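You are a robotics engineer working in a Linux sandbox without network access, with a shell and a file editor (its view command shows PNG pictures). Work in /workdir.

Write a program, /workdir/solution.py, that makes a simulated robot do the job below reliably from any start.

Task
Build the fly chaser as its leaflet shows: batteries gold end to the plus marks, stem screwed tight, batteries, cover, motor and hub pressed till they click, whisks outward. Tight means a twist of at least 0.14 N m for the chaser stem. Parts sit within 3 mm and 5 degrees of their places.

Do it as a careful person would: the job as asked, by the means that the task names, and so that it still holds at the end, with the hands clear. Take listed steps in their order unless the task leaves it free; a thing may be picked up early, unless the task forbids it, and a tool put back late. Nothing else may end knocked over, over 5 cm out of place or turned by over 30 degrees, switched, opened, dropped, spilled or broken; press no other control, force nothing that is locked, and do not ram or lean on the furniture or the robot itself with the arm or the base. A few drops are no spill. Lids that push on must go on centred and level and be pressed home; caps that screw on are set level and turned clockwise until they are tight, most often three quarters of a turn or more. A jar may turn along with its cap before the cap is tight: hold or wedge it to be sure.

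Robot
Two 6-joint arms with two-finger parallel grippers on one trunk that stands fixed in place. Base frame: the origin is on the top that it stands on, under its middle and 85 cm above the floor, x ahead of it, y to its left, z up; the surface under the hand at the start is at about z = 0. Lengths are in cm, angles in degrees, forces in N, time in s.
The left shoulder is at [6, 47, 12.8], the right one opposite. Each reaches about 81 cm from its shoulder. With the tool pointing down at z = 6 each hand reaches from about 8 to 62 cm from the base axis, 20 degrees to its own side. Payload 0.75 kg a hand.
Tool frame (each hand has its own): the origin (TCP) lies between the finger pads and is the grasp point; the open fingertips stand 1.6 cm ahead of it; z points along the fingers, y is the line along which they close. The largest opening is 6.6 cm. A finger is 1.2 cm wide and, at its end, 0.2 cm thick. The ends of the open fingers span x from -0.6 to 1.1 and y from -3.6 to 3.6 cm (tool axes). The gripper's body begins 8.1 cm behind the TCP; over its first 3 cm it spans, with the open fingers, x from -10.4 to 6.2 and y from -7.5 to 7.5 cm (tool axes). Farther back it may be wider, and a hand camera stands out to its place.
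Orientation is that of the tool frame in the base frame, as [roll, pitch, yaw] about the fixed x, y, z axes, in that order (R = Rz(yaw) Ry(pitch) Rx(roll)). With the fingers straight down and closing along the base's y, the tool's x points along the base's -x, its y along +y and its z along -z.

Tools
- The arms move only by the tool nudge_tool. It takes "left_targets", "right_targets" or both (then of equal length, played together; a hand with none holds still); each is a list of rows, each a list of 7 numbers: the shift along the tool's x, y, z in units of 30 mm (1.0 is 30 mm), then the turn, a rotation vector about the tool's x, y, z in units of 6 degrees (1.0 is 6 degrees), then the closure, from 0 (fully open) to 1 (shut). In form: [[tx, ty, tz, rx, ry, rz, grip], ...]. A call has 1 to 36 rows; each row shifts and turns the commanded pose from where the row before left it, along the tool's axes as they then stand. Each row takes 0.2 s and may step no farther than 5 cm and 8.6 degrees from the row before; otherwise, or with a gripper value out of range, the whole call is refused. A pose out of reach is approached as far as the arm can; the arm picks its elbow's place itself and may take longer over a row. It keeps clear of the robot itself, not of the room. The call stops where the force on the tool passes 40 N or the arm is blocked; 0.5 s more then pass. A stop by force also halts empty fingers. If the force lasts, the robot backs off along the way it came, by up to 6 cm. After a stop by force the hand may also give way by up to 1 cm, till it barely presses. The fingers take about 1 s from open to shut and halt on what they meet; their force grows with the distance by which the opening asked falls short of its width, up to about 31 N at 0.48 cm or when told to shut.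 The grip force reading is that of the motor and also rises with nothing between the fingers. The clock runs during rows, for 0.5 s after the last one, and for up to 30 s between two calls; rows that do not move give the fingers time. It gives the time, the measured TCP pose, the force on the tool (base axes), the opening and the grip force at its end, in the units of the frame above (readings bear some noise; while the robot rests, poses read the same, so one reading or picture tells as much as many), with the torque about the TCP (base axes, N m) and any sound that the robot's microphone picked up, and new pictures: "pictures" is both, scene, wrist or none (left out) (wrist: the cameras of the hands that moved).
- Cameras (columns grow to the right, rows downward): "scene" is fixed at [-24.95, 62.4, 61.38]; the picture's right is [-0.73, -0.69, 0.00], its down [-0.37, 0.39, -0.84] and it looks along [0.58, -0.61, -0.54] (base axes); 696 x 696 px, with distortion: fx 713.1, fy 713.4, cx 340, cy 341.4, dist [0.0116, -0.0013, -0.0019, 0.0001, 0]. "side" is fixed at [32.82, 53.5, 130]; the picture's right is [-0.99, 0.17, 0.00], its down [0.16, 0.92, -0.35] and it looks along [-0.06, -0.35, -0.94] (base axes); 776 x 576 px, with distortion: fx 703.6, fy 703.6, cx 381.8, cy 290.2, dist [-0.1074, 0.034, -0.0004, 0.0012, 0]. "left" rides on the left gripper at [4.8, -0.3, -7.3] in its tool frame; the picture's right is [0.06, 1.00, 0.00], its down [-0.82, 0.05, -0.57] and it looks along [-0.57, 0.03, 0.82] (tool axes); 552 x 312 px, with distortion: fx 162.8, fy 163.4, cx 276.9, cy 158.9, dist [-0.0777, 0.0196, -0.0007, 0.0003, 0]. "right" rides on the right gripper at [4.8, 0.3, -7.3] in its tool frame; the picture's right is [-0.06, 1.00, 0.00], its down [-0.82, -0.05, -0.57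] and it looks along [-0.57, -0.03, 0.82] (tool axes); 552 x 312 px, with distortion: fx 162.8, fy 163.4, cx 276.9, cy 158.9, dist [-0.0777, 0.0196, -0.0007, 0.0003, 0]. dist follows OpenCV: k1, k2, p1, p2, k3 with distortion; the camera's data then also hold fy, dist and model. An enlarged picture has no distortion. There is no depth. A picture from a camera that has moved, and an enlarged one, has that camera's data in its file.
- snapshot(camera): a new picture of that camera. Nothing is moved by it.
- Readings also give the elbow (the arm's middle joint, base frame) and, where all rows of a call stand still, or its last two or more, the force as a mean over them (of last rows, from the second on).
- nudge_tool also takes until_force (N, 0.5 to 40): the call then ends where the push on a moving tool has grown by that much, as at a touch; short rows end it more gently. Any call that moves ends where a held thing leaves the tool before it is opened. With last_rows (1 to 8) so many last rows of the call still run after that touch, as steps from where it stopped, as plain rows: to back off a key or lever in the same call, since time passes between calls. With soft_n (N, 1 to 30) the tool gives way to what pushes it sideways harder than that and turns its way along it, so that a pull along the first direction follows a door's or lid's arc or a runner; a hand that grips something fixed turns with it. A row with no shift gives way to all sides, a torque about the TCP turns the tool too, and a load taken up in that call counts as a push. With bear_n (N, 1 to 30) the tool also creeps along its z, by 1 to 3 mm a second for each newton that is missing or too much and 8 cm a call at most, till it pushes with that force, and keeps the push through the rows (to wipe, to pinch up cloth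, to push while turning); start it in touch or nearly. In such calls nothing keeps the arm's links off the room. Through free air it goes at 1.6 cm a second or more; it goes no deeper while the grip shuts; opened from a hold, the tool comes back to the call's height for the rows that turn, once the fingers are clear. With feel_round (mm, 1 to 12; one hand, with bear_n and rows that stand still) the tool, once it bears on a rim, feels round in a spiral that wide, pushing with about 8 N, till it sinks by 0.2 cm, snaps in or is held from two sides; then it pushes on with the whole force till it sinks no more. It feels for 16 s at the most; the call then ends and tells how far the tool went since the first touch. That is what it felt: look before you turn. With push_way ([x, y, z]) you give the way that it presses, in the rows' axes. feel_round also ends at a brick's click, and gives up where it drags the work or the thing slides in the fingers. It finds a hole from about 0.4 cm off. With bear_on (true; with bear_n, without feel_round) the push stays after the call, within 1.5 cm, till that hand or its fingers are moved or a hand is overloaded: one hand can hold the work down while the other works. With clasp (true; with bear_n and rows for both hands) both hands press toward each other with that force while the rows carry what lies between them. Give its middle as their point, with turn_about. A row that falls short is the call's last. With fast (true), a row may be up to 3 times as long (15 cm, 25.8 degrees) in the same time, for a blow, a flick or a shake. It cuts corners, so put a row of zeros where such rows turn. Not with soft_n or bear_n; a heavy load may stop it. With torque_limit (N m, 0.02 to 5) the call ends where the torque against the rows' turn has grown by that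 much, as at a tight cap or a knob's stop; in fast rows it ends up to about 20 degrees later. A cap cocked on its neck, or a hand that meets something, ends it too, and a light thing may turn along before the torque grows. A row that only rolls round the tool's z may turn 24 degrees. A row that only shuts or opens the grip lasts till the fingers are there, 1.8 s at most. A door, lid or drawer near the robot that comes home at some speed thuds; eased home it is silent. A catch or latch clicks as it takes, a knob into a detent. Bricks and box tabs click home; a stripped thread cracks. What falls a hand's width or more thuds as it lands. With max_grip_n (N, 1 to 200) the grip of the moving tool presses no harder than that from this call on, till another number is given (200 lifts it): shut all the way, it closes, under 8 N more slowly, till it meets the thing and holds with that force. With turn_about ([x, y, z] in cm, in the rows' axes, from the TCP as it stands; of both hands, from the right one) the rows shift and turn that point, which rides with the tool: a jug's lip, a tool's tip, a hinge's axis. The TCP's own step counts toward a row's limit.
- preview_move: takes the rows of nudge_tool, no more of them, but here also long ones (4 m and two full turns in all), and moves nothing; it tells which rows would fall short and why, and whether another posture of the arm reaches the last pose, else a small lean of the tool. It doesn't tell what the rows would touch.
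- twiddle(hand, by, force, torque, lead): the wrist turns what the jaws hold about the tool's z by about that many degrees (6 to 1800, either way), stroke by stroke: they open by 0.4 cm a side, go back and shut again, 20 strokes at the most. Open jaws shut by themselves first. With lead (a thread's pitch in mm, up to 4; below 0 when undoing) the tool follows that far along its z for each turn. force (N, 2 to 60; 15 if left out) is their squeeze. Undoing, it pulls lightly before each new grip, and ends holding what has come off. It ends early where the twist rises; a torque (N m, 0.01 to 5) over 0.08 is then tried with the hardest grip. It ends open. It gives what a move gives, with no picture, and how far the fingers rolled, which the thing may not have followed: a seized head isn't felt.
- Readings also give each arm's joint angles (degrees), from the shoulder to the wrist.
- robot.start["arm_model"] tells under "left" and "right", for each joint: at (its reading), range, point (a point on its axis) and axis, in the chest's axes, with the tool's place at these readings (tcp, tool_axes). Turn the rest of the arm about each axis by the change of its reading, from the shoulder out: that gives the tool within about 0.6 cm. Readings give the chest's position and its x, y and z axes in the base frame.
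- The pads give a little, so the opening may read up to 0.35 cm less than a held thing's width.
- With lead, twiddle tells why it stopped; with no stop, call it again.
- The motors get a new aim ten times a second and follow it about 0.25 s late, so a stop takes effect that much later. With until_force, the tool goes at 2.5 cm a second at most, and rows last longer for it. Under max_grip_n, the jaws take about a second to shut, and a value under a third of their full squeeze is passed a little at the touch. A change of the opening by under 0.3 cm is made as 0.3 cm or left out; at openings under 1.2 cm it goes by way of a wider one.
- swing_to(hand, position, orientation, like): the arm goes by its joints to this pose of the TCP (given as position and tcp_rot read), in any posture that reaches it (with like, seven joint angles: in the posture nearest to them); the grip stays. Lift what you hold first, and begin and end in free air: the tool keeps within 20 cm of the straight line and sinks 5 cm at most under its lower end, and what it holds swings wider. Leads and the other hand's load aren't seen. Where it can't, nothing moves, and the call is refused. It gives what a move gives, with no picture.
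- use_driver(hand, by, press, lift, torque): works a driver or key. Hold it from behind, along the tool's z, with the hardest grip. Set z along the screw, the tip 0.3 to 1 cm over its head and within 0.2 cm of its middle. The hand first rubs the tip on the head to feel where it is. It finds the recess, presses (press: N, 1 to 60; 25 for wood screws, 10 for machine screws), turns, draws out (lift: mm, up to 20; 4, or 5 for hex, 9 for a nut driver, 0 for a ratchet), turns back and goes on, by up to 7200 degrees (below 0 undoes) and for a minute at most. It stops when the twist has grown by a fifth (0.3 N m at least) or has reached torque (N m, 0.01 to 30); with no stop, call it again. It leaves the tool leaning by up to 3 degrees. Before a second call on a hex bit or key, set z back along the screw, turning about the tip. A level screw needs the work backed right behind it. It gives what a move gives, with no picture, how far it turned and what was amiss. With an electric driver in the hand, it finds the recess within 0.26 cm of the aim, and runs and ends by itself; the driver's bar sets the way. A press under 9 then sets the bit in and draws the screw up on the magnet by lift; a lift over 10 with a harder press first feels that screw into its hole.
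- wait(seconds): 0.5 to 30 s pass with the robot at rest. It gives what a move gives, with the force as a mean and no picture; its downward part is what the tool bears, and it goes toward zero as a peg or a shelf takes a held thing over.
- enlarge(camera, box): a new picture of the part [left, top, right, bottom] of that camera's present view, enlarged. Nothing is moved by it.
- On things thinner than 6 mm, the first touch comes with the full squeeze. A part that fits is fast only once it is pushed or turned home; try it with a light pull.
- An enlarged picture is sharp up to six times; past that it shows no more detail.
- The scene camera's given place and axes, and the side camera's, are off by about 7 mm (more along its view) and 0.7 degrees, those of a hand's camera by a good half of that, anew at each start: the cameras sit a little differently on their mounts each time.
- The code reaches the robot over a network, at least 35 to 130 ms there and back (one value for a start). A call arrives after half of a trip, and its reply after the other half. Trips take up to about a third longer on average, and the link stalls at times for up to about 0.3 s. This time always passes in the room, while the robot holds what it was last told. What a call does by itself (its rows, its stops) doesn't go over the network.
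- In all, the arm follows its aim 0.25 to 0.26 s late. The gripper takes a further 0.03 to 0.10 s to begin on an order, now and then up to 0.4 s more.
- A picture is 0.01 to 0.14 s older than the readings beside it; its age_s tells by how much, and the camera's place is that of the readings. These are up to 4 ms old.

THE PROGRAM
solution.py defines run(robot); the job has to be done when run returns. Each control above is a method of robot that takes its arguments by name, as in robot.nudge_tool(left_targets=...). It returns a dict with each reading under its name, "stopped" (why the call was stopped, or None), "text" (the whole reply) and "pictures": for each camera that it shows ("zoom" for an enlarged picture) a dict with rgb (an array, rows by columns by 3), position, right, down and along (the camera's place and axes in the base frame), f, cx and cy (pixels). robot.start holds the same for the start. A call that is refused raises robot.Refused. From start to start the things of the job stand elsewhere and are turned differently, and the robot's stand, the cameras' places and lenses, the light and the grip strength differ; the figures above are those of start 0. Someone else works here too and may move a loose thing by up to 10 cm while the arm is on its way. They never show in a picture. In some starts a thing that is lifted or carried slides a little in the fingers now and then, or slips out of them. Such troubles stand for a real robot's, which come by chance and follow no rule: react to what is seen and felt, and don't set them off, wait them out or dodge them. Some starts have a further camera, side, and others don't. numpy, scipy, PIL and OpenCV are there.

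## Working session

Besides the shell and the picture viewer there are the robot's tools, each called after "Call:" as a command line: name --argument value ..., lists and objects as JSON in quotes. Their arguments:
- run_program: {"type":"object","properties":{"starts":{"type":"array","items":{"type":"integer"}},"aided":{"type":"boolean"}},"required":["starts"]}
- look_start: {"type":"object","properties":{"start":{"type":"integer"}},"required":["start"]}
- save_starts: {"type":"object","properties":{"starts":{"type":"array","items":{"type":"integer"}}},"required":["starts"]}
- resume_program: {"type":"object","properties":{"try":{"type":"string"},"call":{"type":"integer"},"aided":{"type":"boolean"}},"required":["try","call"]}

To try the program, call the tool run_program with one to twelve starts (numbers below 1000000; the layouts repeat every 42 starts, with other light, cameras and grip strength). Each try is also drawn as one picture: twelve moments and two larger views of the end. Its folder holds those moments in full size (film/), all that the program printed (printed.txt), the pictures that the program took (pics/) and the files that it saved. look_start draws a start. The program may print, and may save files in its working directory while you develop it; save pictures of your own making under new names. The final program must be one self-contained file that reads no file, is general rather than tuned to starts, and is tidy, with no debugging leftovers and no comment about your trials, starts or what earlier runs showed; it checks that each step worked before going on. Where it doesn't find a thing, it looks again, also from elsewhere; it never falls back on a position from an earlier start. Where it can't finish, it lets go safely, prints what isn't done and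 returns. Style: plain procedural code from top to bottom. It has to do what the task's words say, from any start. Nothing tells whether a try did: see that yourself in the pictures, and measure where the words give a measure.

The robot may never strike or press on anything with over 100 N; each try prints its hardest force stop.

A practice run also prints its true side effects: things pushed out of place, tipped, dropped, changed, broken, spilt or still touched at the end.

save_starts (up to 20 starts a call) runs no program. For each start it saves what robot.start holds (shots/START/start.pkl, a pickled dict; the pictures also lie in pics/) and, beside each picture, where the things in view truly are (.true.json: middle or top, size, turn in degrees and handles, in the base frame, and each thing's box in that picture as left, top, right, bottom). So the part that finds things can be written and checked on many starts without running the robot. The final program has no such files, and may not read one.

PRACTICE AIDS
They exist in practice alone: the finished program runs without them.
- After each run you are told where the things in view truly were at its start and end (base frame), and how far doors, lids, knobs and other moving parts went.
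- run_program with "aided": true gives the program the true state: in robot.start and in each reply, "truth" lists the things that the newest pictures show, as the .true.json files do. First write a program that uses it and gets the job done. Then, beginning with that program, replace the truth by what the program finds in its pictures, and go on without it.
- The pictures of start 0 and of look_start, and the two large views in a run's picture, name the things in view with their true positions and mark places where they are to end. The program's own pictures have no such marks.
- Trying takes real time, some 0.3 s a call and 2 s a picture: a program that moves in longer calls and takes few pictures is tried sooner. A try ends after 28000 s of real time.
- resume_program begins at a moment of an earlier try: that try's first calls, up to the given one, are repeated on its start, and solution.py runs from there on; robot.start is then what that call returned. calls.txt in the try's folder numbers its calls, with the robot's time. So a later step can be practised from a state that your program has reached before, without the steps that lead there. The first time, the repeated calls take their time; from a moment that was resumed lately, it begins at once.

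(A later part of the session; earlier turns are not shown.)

```bash
cd /workdir; ls; ls dev src; wc -l src/*.py; cat solution.py | head -50
```

```text
dev
pics
runs
shots
solution.py
src
start0
dev:
__pycache__
aim.py
at.py
att.py
build.py
built.py
c1.py
c2.py
c3.py
c4.py
cal.pkl
cal1.py
cal2.py
cal3.py
chk.py
crop.py
drop.py
fr1.py
full.py
g1.py
g2.py
holder.py
jr.py
jumps.py
k0.py
lib.py
lp.py
lp2.py
m.py
m_base.py
m_finger.py
m_parts.py
m_room.py
m_whisk.py
marg.py
mont.py
mv.py
off.py
p1.py
pl.py
queue.txt
r1.py
replay.py
s.sh
sag.py
shapes_p.py
show.py
sol_066.py
stiff.py
sub.py
sum.sh
t.py
t1.py
tab.py
tab2.py
tru.py
truth.pkl
tw.py
v.py
why.py
world.py
x_motor.py

src:
a_math.py
b_shapes.py
c_fit.py
d_arm.py
e_move.py
f_look.py
g_find.py
h_room.py
i_grasp.py
j_hold.py
j_seat.py
k_job.py
    82 src/a_math.py
   141 src/b_shapes.py
   264 src/c_fit.py
   122 src/d_arm.py
   314 src/e_move.py
   173 src/f_look.py
   166 src/g_find.py
   108 src/h_room.py
   269 src/i_grasp.py
   267 src/j_hold.py
   200 src/j_seat.py
   255 src/k_job.py
  2361 total
exec(open('/workdir/dev/lib.py').read())
# practice only: lets carried parts fall at random moments to exercise the recovery
_rng=np.random.default_rng(int(os.getcwd().split('start')[-1]));_dropped=set();_swing=swing
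_P=dict(battery=.1,cover=.25,stem=.6,motor=.3,hub=.3,whisk=.15)
def swing(hand,joints):
    b=state[hand]['held']
    if b is not None and b['name'] not in _dropped and _rng.random()<_P[b['name']]:
        _dropped.add(b['name'])
        _swing(hand,posture(hand)+(joints-posture(hand))*_rng.uniform(.1,1))
        note('DROP',b['name'],middle_of(b))
        state[hand]['closure']=float(np.clip(1-(opening(hand)+1)/6.6,0,1))
        state['robot'].nudge_tool(pictures='none',**{hand+'_targets':[[0.]*6+[state[hand]['closure']]]*3})
        grip(hand,0)
    return _swing(hand,joints)
def run(robot): run_job(Rec(robot))
```

```bash
cd /workdir; cat src/j_seat.py
```

```text
# ---------------------------------------------------------------------------
# Setting parts in their places
# ---------------------------------------------------------------------------

# For each part: what it goes on, its seats there, how far over a seat it begins to enter and is let go, the point that
# enters first, the space to watch as it does so, and the top that the fingertips press on: along which axes, and how far apart.
JOINTS = dict(
    battery=dict(on='base', seats=[shift(HOLDER_X, k * CELL_Y, 3.28) for k in BOTH], entry=1.2, rests=0.2, tip=(0, 0, 0),
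                 space=box(3.5, 2, (-1, 3)), top=0.65, spans=[(Y, 0.6)]),
    cover=dict(on='base', seats=[shift(HOLDER_X, 0, DECK_Z)], entry=2.01, rests=0.2, tip=(0, 0, 0),
               space=box(4, 3.6, (0, 5.5)), top=3.86, spans=[(X, 2.8), (Y, 0.4, 1)]),
    stem=dict(on='base', seats=[shift(STUD_X, 0, 2.55)], entry=1.3, rests=0.65, tip=(0, 0, 0), space=box(2, 2, (-1, 4.5)), top=10.2),
    motor=dict(on='stem', seats=[shift(0, 0, 12)], entry=1.4, rests=0.45, tip=(0, 0, 0),
               space=box(1.8, 1.8, (-3.5, 7.5)), top=4.48, spans=[(Y, 2.2)]),
    hub=dict(on='motor', seats=[shift(0, 0, 4.48)], entry=1.2, rests=0.2, tip=(0, 0, 0),
             space=box(2.7, 1.7, (-3, 4)), top=1.59, spans=[(X, 2.6), (Y, 1.1, 2)]),
    whisk=dict(on='hub', seats=[turn(a * Z) @ shift(SOCKET_X, 0, 1.59) for a in (0, 180)], entry=1.21, rests=0, tip=(0, 0, -1.2),
               space=box((-4.5, 3), 1.5, (-2.5, 4)), top=1.6, spans=[(Y, 0.5), (X, 0.5, 1)]))


def hub_seats(motor):
    """The hub may sit at any turn: these are the seats at which the whisks, which lie to the left, go on best."""
    whisk, family = make_body('whisk', np.eye(4)), GRASPS['whisk'][0]
    seats = JOINTS['hub']['seats'][0] @ hinge(2, np.arange(0, 180, 15))
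    sockets = (motor['T'] @ seats[:, None] @ np.array(JOINTS['whisk']['seats'])).reshape(-1, 4, 4)
    costs = [(seat_costs(hand, whisk, sockets, family['poses'], family['width'])[0] + family['costs']).min(1) for hand in HANDS]
    room = clearance(carried(sockets, whisk['shape']['skin']), things_but(*chaser()), 8).min(1)
    costs = (np.minimum(np.minimum(costs[0], costs[1] + 15), 50) + 3 * (8 - room)).reshape(-1, 2).sum(1)
    note('hub seats', costs)  # debug
    return list(seats[costs <= max(costs.min() + 2, np.sort(costs)[2])])


def watch(hand, points, across):
    """Puts the other hand's camera where it sees these points from the side and across a direction.  Returns its view, if any."""
    own = dict(T=lens(hand, tool(hand))['T'])
    with suppress(NoWay):
        grip(OTHER[hand], FULL_OPENING)
        return [look_at(OTHER[hand], points, [], [own], (13, 24), (8, 45), 1.0, unit(across * [1, 1, 0]), 0.6)]
    return []


def compare(hand, target, points, aside, reach, doubt):
    """Measures the held part and what it goes on in the hand's own picture and in views from aside.  False if the target does not show."""
    part, T = state[hand]['held'], tool(hand)
    rigs = [view.setdefault('rig', dict(T=view['T'], info=spread(0.4, 0.25))) for view in aside]
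    views = [close_up(hand, points, 0.6)] + aside
    held = dict(shape=part['shape'], T=part['T'], prior=part['T'], info=spread((0.15, 0.05, 0.15), (1, 2.5, 1), T[:3, :3]))
    fixed = dict(shape=target['shape'], T=target['T'], prior=target['T'], info=spread(*doubt))
    for step in (reach, 9):
        lines = fit(views, [held, fixed] + surroundings(part, target), step, rigs)
    note('cmp', held['match'], fixed['match'], 'held', gap(inv(T) @ part['T'], inv(T) @ held['T']), 'on', gap(target['T'], fixed['T']))  # debug
    dump(views, lines)  # debug
    if held['match'] < 0.33 or (fixed['match'] < 0.35 and (aside or fixed['seen'] > 60)):
        raise Trouble(f"the {part['name']} and the {target['name']} do not show as they should")
    part.update(T=held['T'], in_hand=inv(tool(hand)) @ held['T'])
    put(target, fixed['T'])
    return fixed['seen'] > 60


def nearest_alike(part, place):
    """Of the poses in which a part looks the same, the one that is turned least from a place."""
    return max(part['T'] @ ALIKE[part['name']], key=lambda T: np.trace(T[:3, :3].T @ place[:3, :3]))


def misfit(part, target, seat):
    """How far a part's tip is beside and over a seat, and by how many degrees the part is turned from it.

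    A battery has more play along its length."""
    tip, place = JOINTS[part['name']]['tip'], target['T'] @ seat
    miss = (apply(part['T'], tip) - apply(place, tip)) @ target['T'][:3, :3]
    axes = dict(battery=[0], cover=[0, 2], whisk=[0, 2]).get(part['name'], [2])
    turned = max(angle(nearest_alike(part, place)[:3, k], place[:3, k]) for k in axes)
    note('misfit', miss, turned)  # debug
    return norm(miss[:2] * [0.6 if part['name'] == 'battery' else 1, 1]), miss[2], turned


def push(hand, T, point, way, most, step=3):
    """Presses along a way with a force that grows by steps till something clicks, or the tool gets as far as pose T.

    The fingers keep a part level along the line that joins them; across that line it may tip, so there the wrist steers."""
    clicks, across = state['clicks'], unit(np.cross(T[:3, 1], way))
    for k in range(3 * most // step):
        miss = miss_of(hand, T, point)[:3]
        if k % 3 == 0: note('push', miss_of(hand, T, point), force_on(hand))  # debug
        if state['clicks'] > clicks or miss @ way < 0 or state['reading']['stopped']:
            break
        if k % 3 == 0:
            lean(hand, step * way, point, max(10 // step, 1))
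        elif abs(miss @ across) > 0.06:
            send(hand, [command_of(hand) + steering(hand, point, way, 0.8 * np.clip(miss @ across, -0.4, 0.4) * across)], may_stop=True)
    relax(hand)


def set_in(hand, target, seats):
    """Lowers the held part into one of its seats on the target, watching from two sides, and lets go of it.

    Where the hand's own camera does not see the target, or the part catches on the rim, the other one looks from two sides;
    if it keeps catching, it is tried a little to each side."""
    part = state[hand]['held']
    joint = JOINTS[part['name']]
    entry, way = joint['entry'], -target['T'][:3, 2]
    costs, goals = seat_costs(hand, part, target['T'] @ seats, inv(part['in_hand'])[None], part['width'])
    seat = inv(target['T']) @ goals[costs.argmin()]

    def over(height, x=0.0, y=0.0):
        return target['T'] @ shift(x, y, height) @ seat @ inv(part['in_hand']), apply(part['in_hand'], joint['tip'])

    park(OTHER[hand])
    approach(hand, over(entry + 0.5)[0], Z)
    measure_held(hand)
    glide(hand, over(entry + 2.2)[0])
    in_sight = compare(hand, target, apply(target['T'] @ seat, joint['space']), [], 24, (0.3, 1))
    points = apply(target['T'] @ seat, joint['space'])
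    watched = watch(hand, points, np.cross(tool(hand)[:3, 1], Z))
    compare(hand, target, points, watched, 24, (0.4, 1.5))
    for attempt, off in enumerate(((0, 0), (0, 0), (0, 0), (0, 0.15), (0, -0.15), (0.15, 0), (-0.15, 0))):
        settle(hand, *over(entry + 1.1))
        views = [close_up(OTHER[hand], points, 1.0) for _ in watched]
        if views and (attempt % 2 or attempt == 0 and not in_sight):
            views += watch(hand, points, points.mean(0) - views[0]['T'][:3, 3])
        compare(hand, target, points, views, *((20, (0.3, 0.7)) if len(views) > 1 else (14, (0.1, 0.5))))
        creep(hand, *over(entry + 0.3, *off), way, 0.07, 1.6, 6)
        creep(hand, *over(entry - 0.5, *off), way, 1)
        compare(hand, target, points, [close_up(OTHER[hand], points, 1.0) for _ in watched], 20, (0.1, 0.5))
        aside, above, turned = misfit(part, target, seat)
        if state['clicks'] or aside < 0.2 and above < entry - 0.25 and turned < 6:
            break
        glide(hand, shift(-2 * way) @ tool(hand), 0.5)
        measure_held(hand)
    else:
        raise Trouble(f"the {part['name']} does not go in")
    creep(hand, *over(joint['rests']), way, 1, 0.5, 2)
    if part['name'] in ('battery', 'cover') and angle(tool(hand)[:3, 2], way) < 30 and not state['clicks']:
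        push(hand, *over(-0.35), way, 24)
    relax(hand)
    part['trust'] = 2
    let_go(hand)


def reach_top(part, families):
    """Brings the hand that does it best down on the top of a part in its seat, as if the part stood straight.  Returns that hand."""
    seen, top = part['T'], JOINTS[part['name']]['top'] * Z
    part['T'] = straight = pose(frames(seen[:3, 0], named('base')[0]['T'][:3, 2]), apply(seen, top)) @ shift(-top)
    plan = cheapest(plan for hand, family in product(HANDS, families) for plan in picks(hand, part, family))
    part['T'] = seen
    if np.isinf(plan['cost']):
        raise NoWay(f"no hand gets at the top of the {part['name']}")
    plan.update(reach=inv(seen) @ straight @ plan['reach'], open=plan['open'] if plan['seats'] else plan['width'])
    note('top', plan['hand'], plan['cost'], plan['width'], (seen @ plan['reach'])[:3, 2])  # debug
    park(OTHER[plan['hand']])
    reach_for(part, plan)
    state['tried'].pop()
    return plan['hand']


def press_home(part, target, seat):
    """Presses a part into its seat with the fingertips: lightly if it has only to be righted, and briskly if it is stubborn."""
    name, top = part['name'], JOINTS[part['name']]['top']
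    hand = reach_top(part, [presses(top, *span) for span in JOINTS[name]['spans']])
    place = named('stem')[0]['T'] @ JOINTS['motor']['seats'][0] @ seat if name == 'hub' else target['T'] @ seat
    T, way = shift(apply(place, top * Z) - apply(part['T'], top * Z)) @ tool(hand), -place[:3, 2]
    most, step = (3, 3) if name == 'whisk' else (18, 3) if state['clicks'] else (42, 3) if part['tries'] < 2 else (56, 14)
    creep(hand, shift(0.4 * way) @ tool(hand), FINGERTIP, way, 1, 0.3, 1)
    push(hand, shift(1.2 * way) @ T, FINGERTIP, way, most, step)
    withdraw(hand, Z)


def roll(hand, by, pace=20, **options):
    """Rolls the wrist alone, clockwise as the fingers point.  Returns the twist that it then bears, in N m."""
    commands = command_of(hand) + np.linspace(0, by * SIGNS[hand] * np.eye(6)[5], int(abs(by) / pace) + 2)[1:]
    return -np.array(send(hand, commands, **options)[hand + '_ft_torque']) @ tool(hand)[:3, 2]


def screw_tight(stem):
    """Turns the stem stroke by stroke till it stops, then twists on till the wrist's torque shows that it is tight.

    A stem that has stopped before is first eased back.  If the base turns along, the hand also presses it down."""
    hand, idle, stops = reach_top(stem, [grasps([JOINTS['stem']['top'] * Z], -Z, Y, 2.18, 1.2, seats=True, aside=0)]), [], 0
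    for stroke in range(-1 if stem.pop('tight', False) else 0, 14):
        roll(hand, (100 if stroke < 0 else -110) - command_of(hand)[5] * SIGNS[hand][5])
        idle += [roll(hand, 2), roll(hand, 2)]
        grip(hand, 0)
        if abs(opening(hand) - 2.1) > 0.3 or stops > 2:
            break
        if stops:
            lean(hand, -12 * Z, 0 * Z)
        roll(hand, -210 if stroke < 0 else 210, 6, **dict(torque_limit=0.1, may_stop=True) if stroke >= 0 else {})
        stops += bool(state['reading']['stopped'])
        for _ in range(12 if state['reading']['stopped'] else int(stroke >= 0)):
            twist = roll(hand, 1.5) - np.median(idle)
            note('twist', twist, np.median(idle), tool(hand)[:3, 3], F(hand), command_of(hand)[5])  # debug
            stem['tight'] = twist > 0.24
            if stem['tight']:
                break
        grip(hand, 3.6)
        if stem.get('tight'):
            break
    let_go(hand)
```

```bash
cd /workdir; cat src/k_job.py
```

```text
# ---------------------------------------------------------------------------
# The job
# ---------------------------------------------------------------------------

STEPS = [(name, seat) for name, joint in JOINTS.items() for seat in joint['seats']]
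CLICKING = ('battery', 'cover', 'motor', 'hub')
MOST_TROUBLES = 14


def find_missing(views, any_way):
    """Adds the parts that are not known yet; places where a part was sought in vain come last.  Returns whether all are known."""
    for name in ('whisk', 'whisk', 'battery', 'battery', 'motor', 'hub', 'cover', 'stem'):
        if len(named(name)) < len(JOINTS[name]['seats']):
            found = list(islice(candidates(views, name, any_way), 1 + len(state['empty'])))
            found.sort(key=lambda body: sum(norm(middle_of(body) - place) < 1.5 for place in state['empty']))
            state['things'] += found[:1]
    note('found', *[f"{b['name']}{middle_of(b).round()}{b.get('match', 0):.2f}" for b in state['things'] if b['name'] in JOINTS and not b.get('fixed')])  # debug
    return sum(body['name'] in JOINTS for body in state['things']) == len(STEPS)


def take_stock():
    """Calibrates the arms and finds the things on the table, keeping high above what is not known yet."""
    unknown = [zone((x, 90), 90, (0, z), name='unknown') for x, z in ((0, 15), (44, 24), (50, 28))]
    state['things'] = [make_body('table', np.eye(4)), make_body('trunk', np.eye(4))] + unknown
    for hand in HANDS:
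        find_mount(hand)
    views = []
    for attempt in range(4):
        state['doubt'] = attempt
        try:
            if views:
                views += survey()
            else:
                views = calibrate(survey())
                state['things'] += furnish(views)
            if find_missing(views, attempt > 0):
                break
        except Trouble as trouble:
            print(f'survey: {trouble}')
            back_out()
    if not views:
        raise Trouble('the table was not made out')
    state['things'] = things_but(*unknown)


def find_chaser():
    """Finds the chaser afresh from a safe distance, as it may have been moved."""
    base, known = named('base')[0], state['things']
    solids = [(paint, apply(inv(base['T']) @ piece['T'], corners)) for piece in chaser() for paint, corners in piece['shape']['solids']]
    whole, hand, views = dict(name='base', shape=make_shape(solids), T=base['T']), free_hand(base['T'][:3, 3]), []
    try:
        state['things'] = things_but(*chaser()) + [dict(whole, leeway=4)]
        park(OTHER[hand])
        grip(hand, FULL_OPENING)
        for _ in range(2):
            views.append(look_at(hand, skin_of(whole), [], views, (26, 34), (40, 80), 9))
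        state['things'] = state['things'][:-1]
        match = best_fit(views, whole, [slid_pose(views, whole, 11, range(-48, 49, 8))], ((0.6, 0.6, 0.25), (0.7, 0.7, 3)), 14)
    finally:
        state['things'] = known
    note('chaser', match, gap(base['T'], whole['T']))  # debug
    if match > 0.4:
        put(base, whole['T'])


def find_board(views):
    """Finds the board afresh; if it has been moved, so have the loose parts on it."""
    board = named('board')[0]
    found, views = dict(board), best_views(views, skin_of(board), 6)
    match = best_fit(views, found, [slid_pose(views, board, 11, range(-9, 10, 3))], ((2, 2, 0.1), (0.05, 0.05, 4)), 14, board)
    note('board', match, gap(board['T'], found['T']))  # debug
    if match > 0.45 and norm(skin_of(found) - skin_of(board)).max() > 1.5:
        change = found['T'] @ inv(board['T'])
        for body in [body for body in things_but(*chaser()) if body['name'] in JOINTS and lies_over('board', middle_of(body))] + [board]:
            body['T'] = change @ body['T']


def look_again():
    """Surveys the table for the parts that are missing; after several looks in vain, for all loose ones."""
    known = state['things']
    try:
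        state['things'] = known + [zone((0, 90), 90, (0, 15), name='unknown')]
        views = survey()
    finally:
        state['things'] = known
    find_board(views)
    if state['doubt'] % 4 == 3:
        state['things'] = things_but(*[body for body in known if body['name'] in JOINTS and not body.get('fixed')
                                       and refine(best_views(views, skin_of(body), 4), dict(body), 8, (0.3, 3), body) < 0.35])
    find_missing(views, True)


def back_out():
    """Takes the hands, the empty ones first, away from whatever they have met or are near."""
    for hand in sorted(HANDS, key=lambda hand: state[hand]['held'] is not None):
        arm = state[hand]
        with suppress(Trouble):
            way_back = arm['came_from']
            relax(hand)
            if arm['held'] is not None and state['clicks']:
                arm['held']['trust'], arm['held'] = 2, None
            if arm['held'] is None and arm['closure'] == 1:
                grip(hand, opening(hand) + 1)
            if way_back is not None and strides(hand, posture(hand), way_back, 3) > 1:
                swing(hand, way_back)
        with suppress(Trouble):
            if room_at(hand, posture(hand), obstacles(hand)) < 2:
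                withdraw(hand, -tool(hand)[:3, 2] if arm['held'] is None else Z)


def carry_on(hand, target, seats):
    """Takes a held part a step on: into its seat, to the other hand, or to a place where it can be taken better."""
    body, plan = state[hand]['held'], dict(NONE, way='relay')
    measure_held(hand)
    for way, about in WAYS.items():
        if about['cost'] + 8 < plan['cost']:
            step = way_on(hold_of(hand), body, list(target['T'] @ seats), way)
            plan = cheapest([plan, dict(step, way=way, cost=step['cost'] + about['cost'])])
    note('carry', hand, plan['way'], plan['cost'])  # debug
    if plan['way'] == 'direct':
        set_in(hand, target, seats)
    elif plan['way'] == 'relay':
        lay_down(hand, plan.get('place'))
    else:
        hand_over(hand, plan)


def work_on(part, target, seats):
    """Looks at a part that lies or sits somewhere, and takes it or makes it fast.  Returns whether it is home.

    A part that was put in its seat has some trust: it takes two looks to believe that it is not there."""
    name, tries, shows = part['name'], part.get('tries', 0), inspect(part, target)
    aside, above, turned = misfit(part, target, seats[0])
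    fast = part.get('tight') if name == 'stem' else state['clicks'] or tries > 3
    entered = shows and aside < (1.2 if fast else 0.45) and above < JOINTS[name]['entry'] - 0.15 and turned < (30 if name == 'whisk' else 12)
    part['trust'] = 2 if entered else max(part.get('trust', 0) - 1, 0)
    part['lost'] = not shows and not part['trust']
    if part['lost'] or part['trust'] == 1:
        raise Trouble(f'the {name} is not where it should be')
    if not entered:
        pick_up(part, list(target['T'] @ seats))
        return False
    part['T'] = nearest_alike(part, target['T'] @ seats[0])
    if (fast or name == 'whisk') and above < 0.2 + 0.05 * tries and turned < (2.5 if name in ('motor', 'hub') else 4) + 0.6 * tries:
        if target['name'] == 'base':
            part['T'] = target['T'] @ seats[0]
        return True
    part['tries'] = tries
    if name == 'stem':
        screw_tight(part)
        find_chaser()
    else:
        press_home(part, target, seats[0])
    part['tries'] += 1
    return False


def next_part(name, place):
    """The loose part of a kind that is in its seat or else nearest to it, unless it gives trouble; if there is none, it is sought."""
    if all(body.get('fixed') for body in named(name)):
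        look_again()
    loose = [body for body in named(name) if not body.get('fixed')]
    if not loose:
        raise Trouble(f'the {name} is not in sight')
    return min(loose, key=lambda body: (not body.get('trust'), body.get('troubles', 0) // 3, norm(middle_of(body) - place[:3, 3])))


def recover(place):
    """Gets the hands clear after trouble and finds again what may have moved; now and then it lays a held part down.

    A part that slipped out right over its place may have dropped into it."""
    for body in [body for body in state['things'] if body.pop('slipped', False)]:
        if norm((body['T'] - place)[:3, 3]) < 4.5:
            body.update(trust=2, T=pose(body['T'][:3, :3], place[:3, 3] + 0.3 * Z))
        else:
            body['lost'] = True
    lost = [body for body in state['things'] if body.get('lost')]
    state.update(things=things_but(*lost), empty=state['empty'] + [middle_of(body) for body in lost])
    back_out()
    stood = middle_of(named('base')[0])
    with suppress(NoWay):
        find_chaser()
        if holder() is not None and state['doubt'] % 3 == 0:
            lay_down(holder())
    if lost or norm(middle_of(named('base')[0]) - stood) > 3:
        look_again()


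def mount(name, seat):
    """Gets a part home in a seat; after trouble it backs out, looks again and tries other ways."""
    target, part, troubled = named(JOINTS[name]['on'])[0], {}, False
    seats = np.array(hub_seats(target) if name == 'hub' else [seat])
    state.update(doubt=0, clicks=0, empty=[], tried=[])
    for _ in range(40):
        try:
            if troubled:
                recover(target['T'] @ seat)
                troubled = False
            if holder() is not None:
                carry_on(holder(), target, seats)
            else:
                part = next_part(name, target['T'] @ seat)
                part.update(fixed=work_on(part, target, seats), seat=seats[0])
                if part['fixed']:
                    note('HOME', name, truth(name)); save_state(name + '_home')  # debug
                    return
            save_state(name)  # debug
        except Trouble as trouble:
            print(f'{name}: {trouble}')
            note('TROUBLE', trouble)  # debug
            troubled, state['doubt'], part['troubles'] = True, state['doubt'] + 1, part.get('troubles', 0) + 1
            part['lost'] = part.get('lost') or part['troubles'] % 4 == 0 and not part.get('trust') and holder() is None
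            if state['doubt'] > MOST_TROUBLES:
                break
    raise Trouble(f'the {name} is not home')


def press_popped():
    """If fewer parts are latched than should be, presses those that can be got at, the last one first, till the missing click comes."""
    fitted_parts = [part for part in chaser() if part['name'] in CLICKING]
    for part in sorted(fitted_parts, key=lambda part: -part['T'][2, 3]):
        target, part['tries'], state['clicks'] = named(JOINTS[part['name']]['on'])[0], 0, 0
        try:
            if state['latched'] < len(fitted_parts) and inspect(part, target):
                press_home(part, target, part['seat'])
        except Trouble as trouble:
            print(f"{part['name']}: {trouble}")
            back_out()
    if state['latched'] < len(fitted_parts):
        print('A part was pressed hard, but its click was not heard.')
    state['latched'] = len(fitted_parts)


def run(robot):
    begin(robot)
    left_to_do = [name for name, _ in STEPS]
    try:
        take_stock()
        save_state('stock')  # debug
        for name, seat in STEPS:
            mount(name, seat)
            press_popped()
            left_to_do.pop(0)
    except Trouble as trouble:
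        print(f"Giving up: {trouble}. Not fitted: {', '.join(left_to_do)}.")
    back_out()
    with suppress(Trouble):
        if holder() is not None:
            lay_down(holder())
    for hand in HANDS:
        with suppress(Trouble):
            park(hand)
    verdict()  # debug
```

```bash
cd /workdir; cat src/e_move.py
```

```text
# ---------------------------------------------------------------------------
# Moving.  Poses and postures are the true ones: the readings plus the offsets found by calibration.
# ---------------------------------------------------------------------------

STICTION = np.array([0.24, 0.58, 0.46, 0.12, 0.08, 0.3])
STIFFNESS = np.array([1.2, 3.7, 3.2, 1.1, 1.3, 0.4])
NIMBLE = np.array([0.1, 0.08, 0.2, 1, 1, 0])
DOWN = rot(180 * Y)
HOME = {hand: joints_for(hand, pose(DOWN, (24, 0.8 * SHOULDER[hand][1], 30))) for hand in HANDS}
# Ever freer tries at a route: how many postures on the way, how far a held part may rise, and the clearance to keep.
ROUTE_STAGES = ((0, 3, 2.8), (50, 3, 2.8), (80, 7, 2.8), (100, 12, 2.8), (120, np.inf, 2.8), (160, np.inf, 2.0), (250, np.inf, 1.3))
state = {}


class Trouble(Exception):
    """A step did not work."""


class NoWay(Trouble):
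    """A move was not begun, as no way was found for it."""


def begin(robot):
    state.clear()
    state.update(robot=robot, reading=robot.start, stirred=False, doubt=0, clicks=0, latched=0, things=[], empty=[], tried=[],
                 random=np.random.default_rng(0))
    for hand in HANDS:
        state[hand] = dict(offsets=np.zeros(6), seat=MOUNTS[hand], mount=MOUNTS[hand], closure=0.0, held=None, command=None,
                           way=np.zeros(6), came_from=None)


def read_tool(hand):
    reading = state['reading']
    return pose(Rotation.from_euler('xyz', reading[hand + '_tcp_rot'], degrees=True).as_matrix(), reading[hand + '_position'])


def read_joints(hand):
    """The joint readings, sharpened by the finer reading of the tool's place."""
    joints = np.delete(state['reading'][hand + '_joint angles'], 2)
    miss = read_tool(hand)[:3, 3] - tool_at(hand, joints)[:3, 3]
    return joints + np.linalg.lstsq(jacobian(hand, joints)[:3], miss, rcond=0.05)[0]


def jacobian(hand, joints, point=(0, 0, 0)):
    """The shift of a point on the tool, and the tool's turn, per degree of each joint."""
    T = tool_at(hand, joints) @ shift(point)
    return np.column_stack([gap(T, near @ shift(point)) for near in tool_at(hand, joints + 0.01 * np.eye(6))]) / 0.01


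def posture(hand):
    return read_joints(hand) + state[hand]['offsets']


def tool(hand):
    return tool_at(hand, posture(hand))


def opening(hand):
    return state['reading'][hand + '_opening']


def listen(reply):
    """Counts the push fits that snap home, less those that pop out again: for the part in work, and for all."""
    heard = reply.get('heard') or ''
    change = heard.count('snap') - heard.count('pop')
    state.update(clicks=max(state['clicks'] + change, 0), latched=state['latched'] + change)
    return reply


def call(control, commands=None, may_stop=False, **arguments):
    """Uses a control of the robot and keeps the readings, the arms' commands and the places of held things up to date."""
    before, commands = {hand: read_joints(hand) for hand in HANDS}, commands or {}
    try:
        reply = listen(getattr(state['robot'], control)(**arguments))
    except state['robot'].Refused as refusal:
        raise NoWay(f'the robot refused: {refusal}')
    stopped = reply['stopped'] or next((key for key in reply if 'out of reach' in key), '')
    state.update(reading=reply, stirred=control != 'wait')
    if reply['stopped'] or reply.get('heard'): note(control, extra(reply))  # debug
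    for hand in HANDS:
        arm, went = state[hand], read_joints(hand) - before[hand]
        arm['way'] = np.where(abs(went) > 0.12, np.sign(went), arm['way'])
        arm['command'] = None if stopped else commands.get(hand, arm['command'])
        if hand in commands:
            arm['came_from'] = before[hand] + arm['offsets'] if 'force' in stopped and not may_stop else None
    for hand in HANDS:
        body = state[hand]['held']
        if body is not None:
            body['T'] = tool(hand) @ body['in_hand']
            if opening(hand) < body['width'] - 0.7 or f'({hand} hand): the held thing left' in stopped:
                state[hand]['held'], body['slipped'] = None, True
                raise Trouble(f"the {body['name']} slipped out of the fingers")
    if stopped and not may_stop:
        raise Trouble(stopped.split(';')[0])
    return reply


def sag(hand, joints):
    """How far the arm's weight pulls each joint off its command."""
    return 1.18 * jacobian(hand, joints, -HAND_LENGTH * Z)[2] + 1.05 * jacobian(hand, joints)[2] * [0, 0, 0, 1, 1, 0]


def swing(hand, joints):
    """Goes to a posture along a straight line in joint space; by rows where the robot might choose another posture."""
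    now = posture(hand)
    command = joints - state[hand]['offsets'] + sag(hand, joints) + STICTION * np.clip(joints - now, -1, 1)
    T = tool_at(hand, command)
    if min(joints[4], now[4]) > 10 and abs(joints[3]) < 100:
        with suppress(NoWay):
            return call('swing_to', {hand: command}, hand=hand, position=T[:3, 3].tolist(), like=np.insert(command, 2, 0).tolist(),
                        orientation=Rotation.from_matrix(T[:3, :3]).as_euler('xyz', degrees=True).tolist())
    poses = tool_at(hand, np.linspace(command_of(hand), command, 13))
    count = int(12 * max(max(norm(step[:3]) / 3.5, norm(step[3:]) / 7) for step in map(gap, poses, poses[1:]))) + 2
    for commands in np.array_split(np.linspace(command_of(hand), command, count + 1)[1:], count // 36 + 1):
        send(hand, commands)


def command_of(hand):
    """The joint angles that the arm is told to hold; after a stop they are the measured ones."""
    if state[hand]['command'] is None:
        state[hand]['command'] = read_joints(hand)
    return state[hand]['command']


def send(hand, commands, **options):
    """Runs through commanded joint angles, one row for each."""
    arm = state[hand]
    poses = tool_at(hand, np.vstack([command_of(hand), commands]))
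    rows = [[*(D[:3, 3] / 3).tolist(), *(rotvec(D) / 6).tolist(), arm['closure']] for D in inv(poses[:-1]) @ poses[1:]]
    arm['way'] = np.clip(arm['way'] + (commands[-1] - arm['command']) / STICTION, -1, 1)
    return call('nudge_tool', {hand: commands[-1]}, pictures='none', **{hand + '_targets': rows}, **options)


def follow(hand, postures, **options):
    """Follows postures closely: each joint's command leads by its stiction in the way that it is going."""
    arm = state[hand]
    now = last = posture(hand)
    way, commands = arm['way'], []
    for joints in postures:
        going = abs(joints - last) > 0.08
        way, last = np.where(going, np.sign(joints - last), way), np.where(going, joints, last)
        commands.append(command_of(hand) + joints - now + STICTION * (way - arm['way']))
    return send(hand, np.array(commands), **options)


def lean(hand, force, point, rows=4):
    """Adds a force, in N, to what a point on the tool presses with: each joint is strained by its share."""
    torques = np.degrees(force @ jacobian(hand, posture(hand), point)[:3]) / 100
    return send(hand, command_of(hand) + np.linspace(0, torques / STIFFNESS, rows + 1)[1:], may_stop=True)


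def relax(hand):
    """Takes the strain out of an arm that presses or pulls."""
    if state[hand]['command'] is not None:
        joints = read_joints(hand)
        send(hand, np.linspace(state[hand]['command'], joints + sag(hand, joints), 5)[1:], may_stop=True)
        state[hand]['way'] = np.zeros(6)


def line_of(A, B, pace):
    """Evenly spaced poses from A, which is left out, to B."""
    step = gap(A, B)
    count = int(min(max(norm(step[:3]) / pace, norm(step[3:]) / 6), 35)) + 1
    return np.array([moved(A, step * k / count) for k in range(1, count + 1)])


def glide(hand, T, pace=1.5, **options):
    """Moves the tool along a straight line, by so many cm a row; only the fingers and what they hold may meet things."""
    postures = joints_for(hand, line_of(tool(hand), T, pace), posture(hand))
    if not ((postures > LOWEST) & (postures < HIGHEST) & (postures[:, 2:3] > 15)).all():
        raise NoWay('the way is out of reach')
    room = room_at(hand, np.vstack([posture(hand), postures]), obstacles(hand), HAND_BALLS)
    if room.min() < 0.6: note('tight', room)  # debug
    if room.min() < min(room[0] - 0.5, 0):
        raise NoWay(f'something is in the way of the {hand} hand')
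    return follow(hand, postures, **options)


def miss_of(hand, T, point):
    return gap(tool(hand) @ shift(point), T @ shift(point))


def settle(hand, T, point=(0, 0, 0), within=0.15):
    """Glides to a pose and makes up for what the soft joints fall short by."""
    glide(hand, T, 0.8)
    for _ in range(3):
        miss = miss_of(hand, T, point)
        if norm(miss[:3]) < 2 * within and norm(miss[3:]) < 0.9:
            break
        follow(hand, [joints_for(hand, T, posture(hand))])


def force_on(hand):
    return np.array(state['reading'][hand + '_force'])


def steering(hand, point, way, by):
    """The turns of the light joints that shift a point on the tool by so much across a way."""
    J = (np.eye(3) - np.outer(way, way)) @ jacobian(hand, posture(hand), point)[:3]
    return NIMBLE * np.linalg.lstsq(J * NIMBLE, by, rcond=0.01)[0]


def creep(hand, T, point, way, within, most=0.8, tries=8):
    """Inches along a way till a point on the tool is as far as at pose T, while the light wrist joints steer it.

    The command runs only so many cm ahead of the tool, and no farther once the tool bears on something;
    so many more steps may only steer.  Returns by how much the point falls short."""
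    across, lead, idle = np.eye(3) - np.outer(way, way), 0.0, force_on(hand)
    miss = miss_of(hand, T, point)[:3]
    while tries > 0 and (miss @ way > 0.08 or norm(across @ miss) > within):
        bearing = (idle - force_on(hand)) @ way > 5 + 4 * most
        stride = 0.2 if miss @ way > 0.08 and lead < most and not bearing else 0.0
        step = np.linalg.solve(jacobian(hand, posture(hand), point), np.r_[stride * way, 0, 0, 0])
        if norm(across @ miss) > 0.06 or not stride:
            step += steering(hand, point, way, 0.6 * unit(across @ miss) * min(norm(across @ miss), 0.3))
        trace.append((round(miss @ way * 100), *(across @ miss * 100)[:2].round().astype(int).tolist(), (idle - force_on(hand)) @ way))  # debug
        send(hand, [command_of(hand) + step])
        before, miss = miss, miss_of(hand, T, point)[:3]
        lead, tries = max(lead + stride + (miss - before) @ way, 0), tries - (0.1 if stride else 2 if bearing else 1)
    note('creep', *['%d:%d,%d/%d' % t for t in trace], miss); trace.clear()  # debug
    return miss @ way


def grip(hand, width):
    arm = state[hand]
    arm['closure'] = float(np.clip(1 - width / FULL_OPENING, 0, 1))
    return call('nudge_tool', pictures='none', **{hand + '_targets': [[0.0] * 6 + [arm['closure']]]})


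def things_but(*left_out):
    return [body for body in state['things'] if not any(body is other for other in left_out)]


def arm_body(hand):
    return dict(balls=arm_balls(hand, posture(hand), hand_balls(opening(hand))))


def obstacles(hand, *left_out):
    return things_but(state[hand]['held'], *left_out) + [arm_body(OTHER[hand])]


def tool_balls(hand):
    balls, held = hand_balls(opening(hand)), state[hand]['held']
    return balls if held is None else np.vstack([balls, carried(held['in_hand'], held['shape']['skin'])])


def room_at(hand, postures, bodies, balls=None):
    """The clearance of the arm, and of what it holds, at postures."""
    return clearance(arm_balls(hand, postures, tool_balls(hand) if balls is None else balls), bodies).min(-1)


def strides(hand, a, b, length):
    """How many pieces a joint move must be cut into for no part of the arm to go farther than a length in each."""
    return int(abs(b - a) @ [0.9, 0.9, 0.7, 0.3, 0.4, 0.22] / length) + 1


def ways_out(hand, joints, count):
    """Random postures that hold the tool above where this one does, turned alike."""
    T = np.tile(tool_at(hand, joints), (count, 1, 1))
    T[:, :3, 3] += state['random'].uniform((-0.4, -0.4, 1), (0.4, 0.4, 1), (count, 3)) * state['random'].uniform(2, 24, (count, 1))
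    return joints_for(hand, T, joints)


def route(hand, goal):
    """Postures, joined by straight joint moves, that lead clear of everything to the goal; a part is carried as low as can be."""
    start, bodies, balls = posture(hand), obstacles(hand), tool_balls(hand)
    ends = room_at(hand, np.array([start, goal]), bodies, balls)
    seeds = np.array([start, goal, (start + goal) / 2, HOME[hand]])
    level = tool_at(hand, seeds[:2])[:, 2, 3].max(initial=10) if state[hand]['held'] is not None else np.inf
    for count, above, margin in ROUTE_STAGES if ends[1] > 0.2 else ():
        vias = np.tile(seeds, (5 * count, 1)) + state['random'].normal((0, -10, 0, 0, 0, 0), (14, 14, 14, 25, 25, 25), (20 * count, 6))
        vias = np.vstack([ways_out(hand, joints, count // 8) for joints in (start, goal)] + [vias])
        x, _, z = tool_at(hand, vias)[:, :3, 3].T
        vias = vias[(joint_room(vias) > 3) & (vias[:, 2] < 140) & (x > 12) & (z > 4) & (z < level + above)][:count]
        nodes = np.vstack([start, goal, vias[room_at(hand, vias, bodies, balls) > margin] if len(vias) else vias])
        cost = cdist(*[nodes * [1, 1, 1, 0.5, 0.6, 0.3]] * 2) + 20
        free = set()
        for _ in range(150):
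            far, before = dijkstra(cost, indices=1, return_predecessors=True)
            if np.isinf(far[0]):
                break
            path = [0]
            while path[-1] != 1:
                path.append(before[path[-1]])
            for a, b in zip(path, path[1:]):
                if (a, b) not in free:
                    way = np.linspace(nodes[a], nodes[b], strides(hand, nodes[a], nodes[b], 3) + 1)
                    places = tool_at(hand, way)[:, :3, 3]
                    needed = np.minimum((ends - 0.3 + 0.15 * cdist(places, tool_at(hand, seeds[:2])[:, :3, 3])).min(1), margin)
                    if places[:, 2].max() > level + above + 1 or (room_at(hand, way, bodies, balls) < needed).any():
                        cost[a, b] = cost[b, a] = np.inf
                        break
                    free.add((a, b))
            else:
                return nodes[path]
    raise NoWay(f'no free way for the {hand} arm')


def travel(hand, goal):
    """Takes the arm to a posture by a free way."""
    path = route(hand, goal)
    for a, b in zip(path, path[1:]):
        places = tool_at(hand, np.linspace(a, b, 9))[:, :3, 3]
        count = int(max(norm(np.diff(places, axis=0)).sum() / 28, (places[[0, -1], 2].min() - places[:, 2].min()) / 2.5)) + 1
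        for joints in np.linspace(a, b, count + 1)[1:]:
            swing(hand, joints)


def park(hand):
    """Takes an empty hand out of the way."""
    if state[hand]['held'] is None and abs(posture(hand) - HOME[hand]).max() > 4:
        travel(hand, HOME[hand])
```

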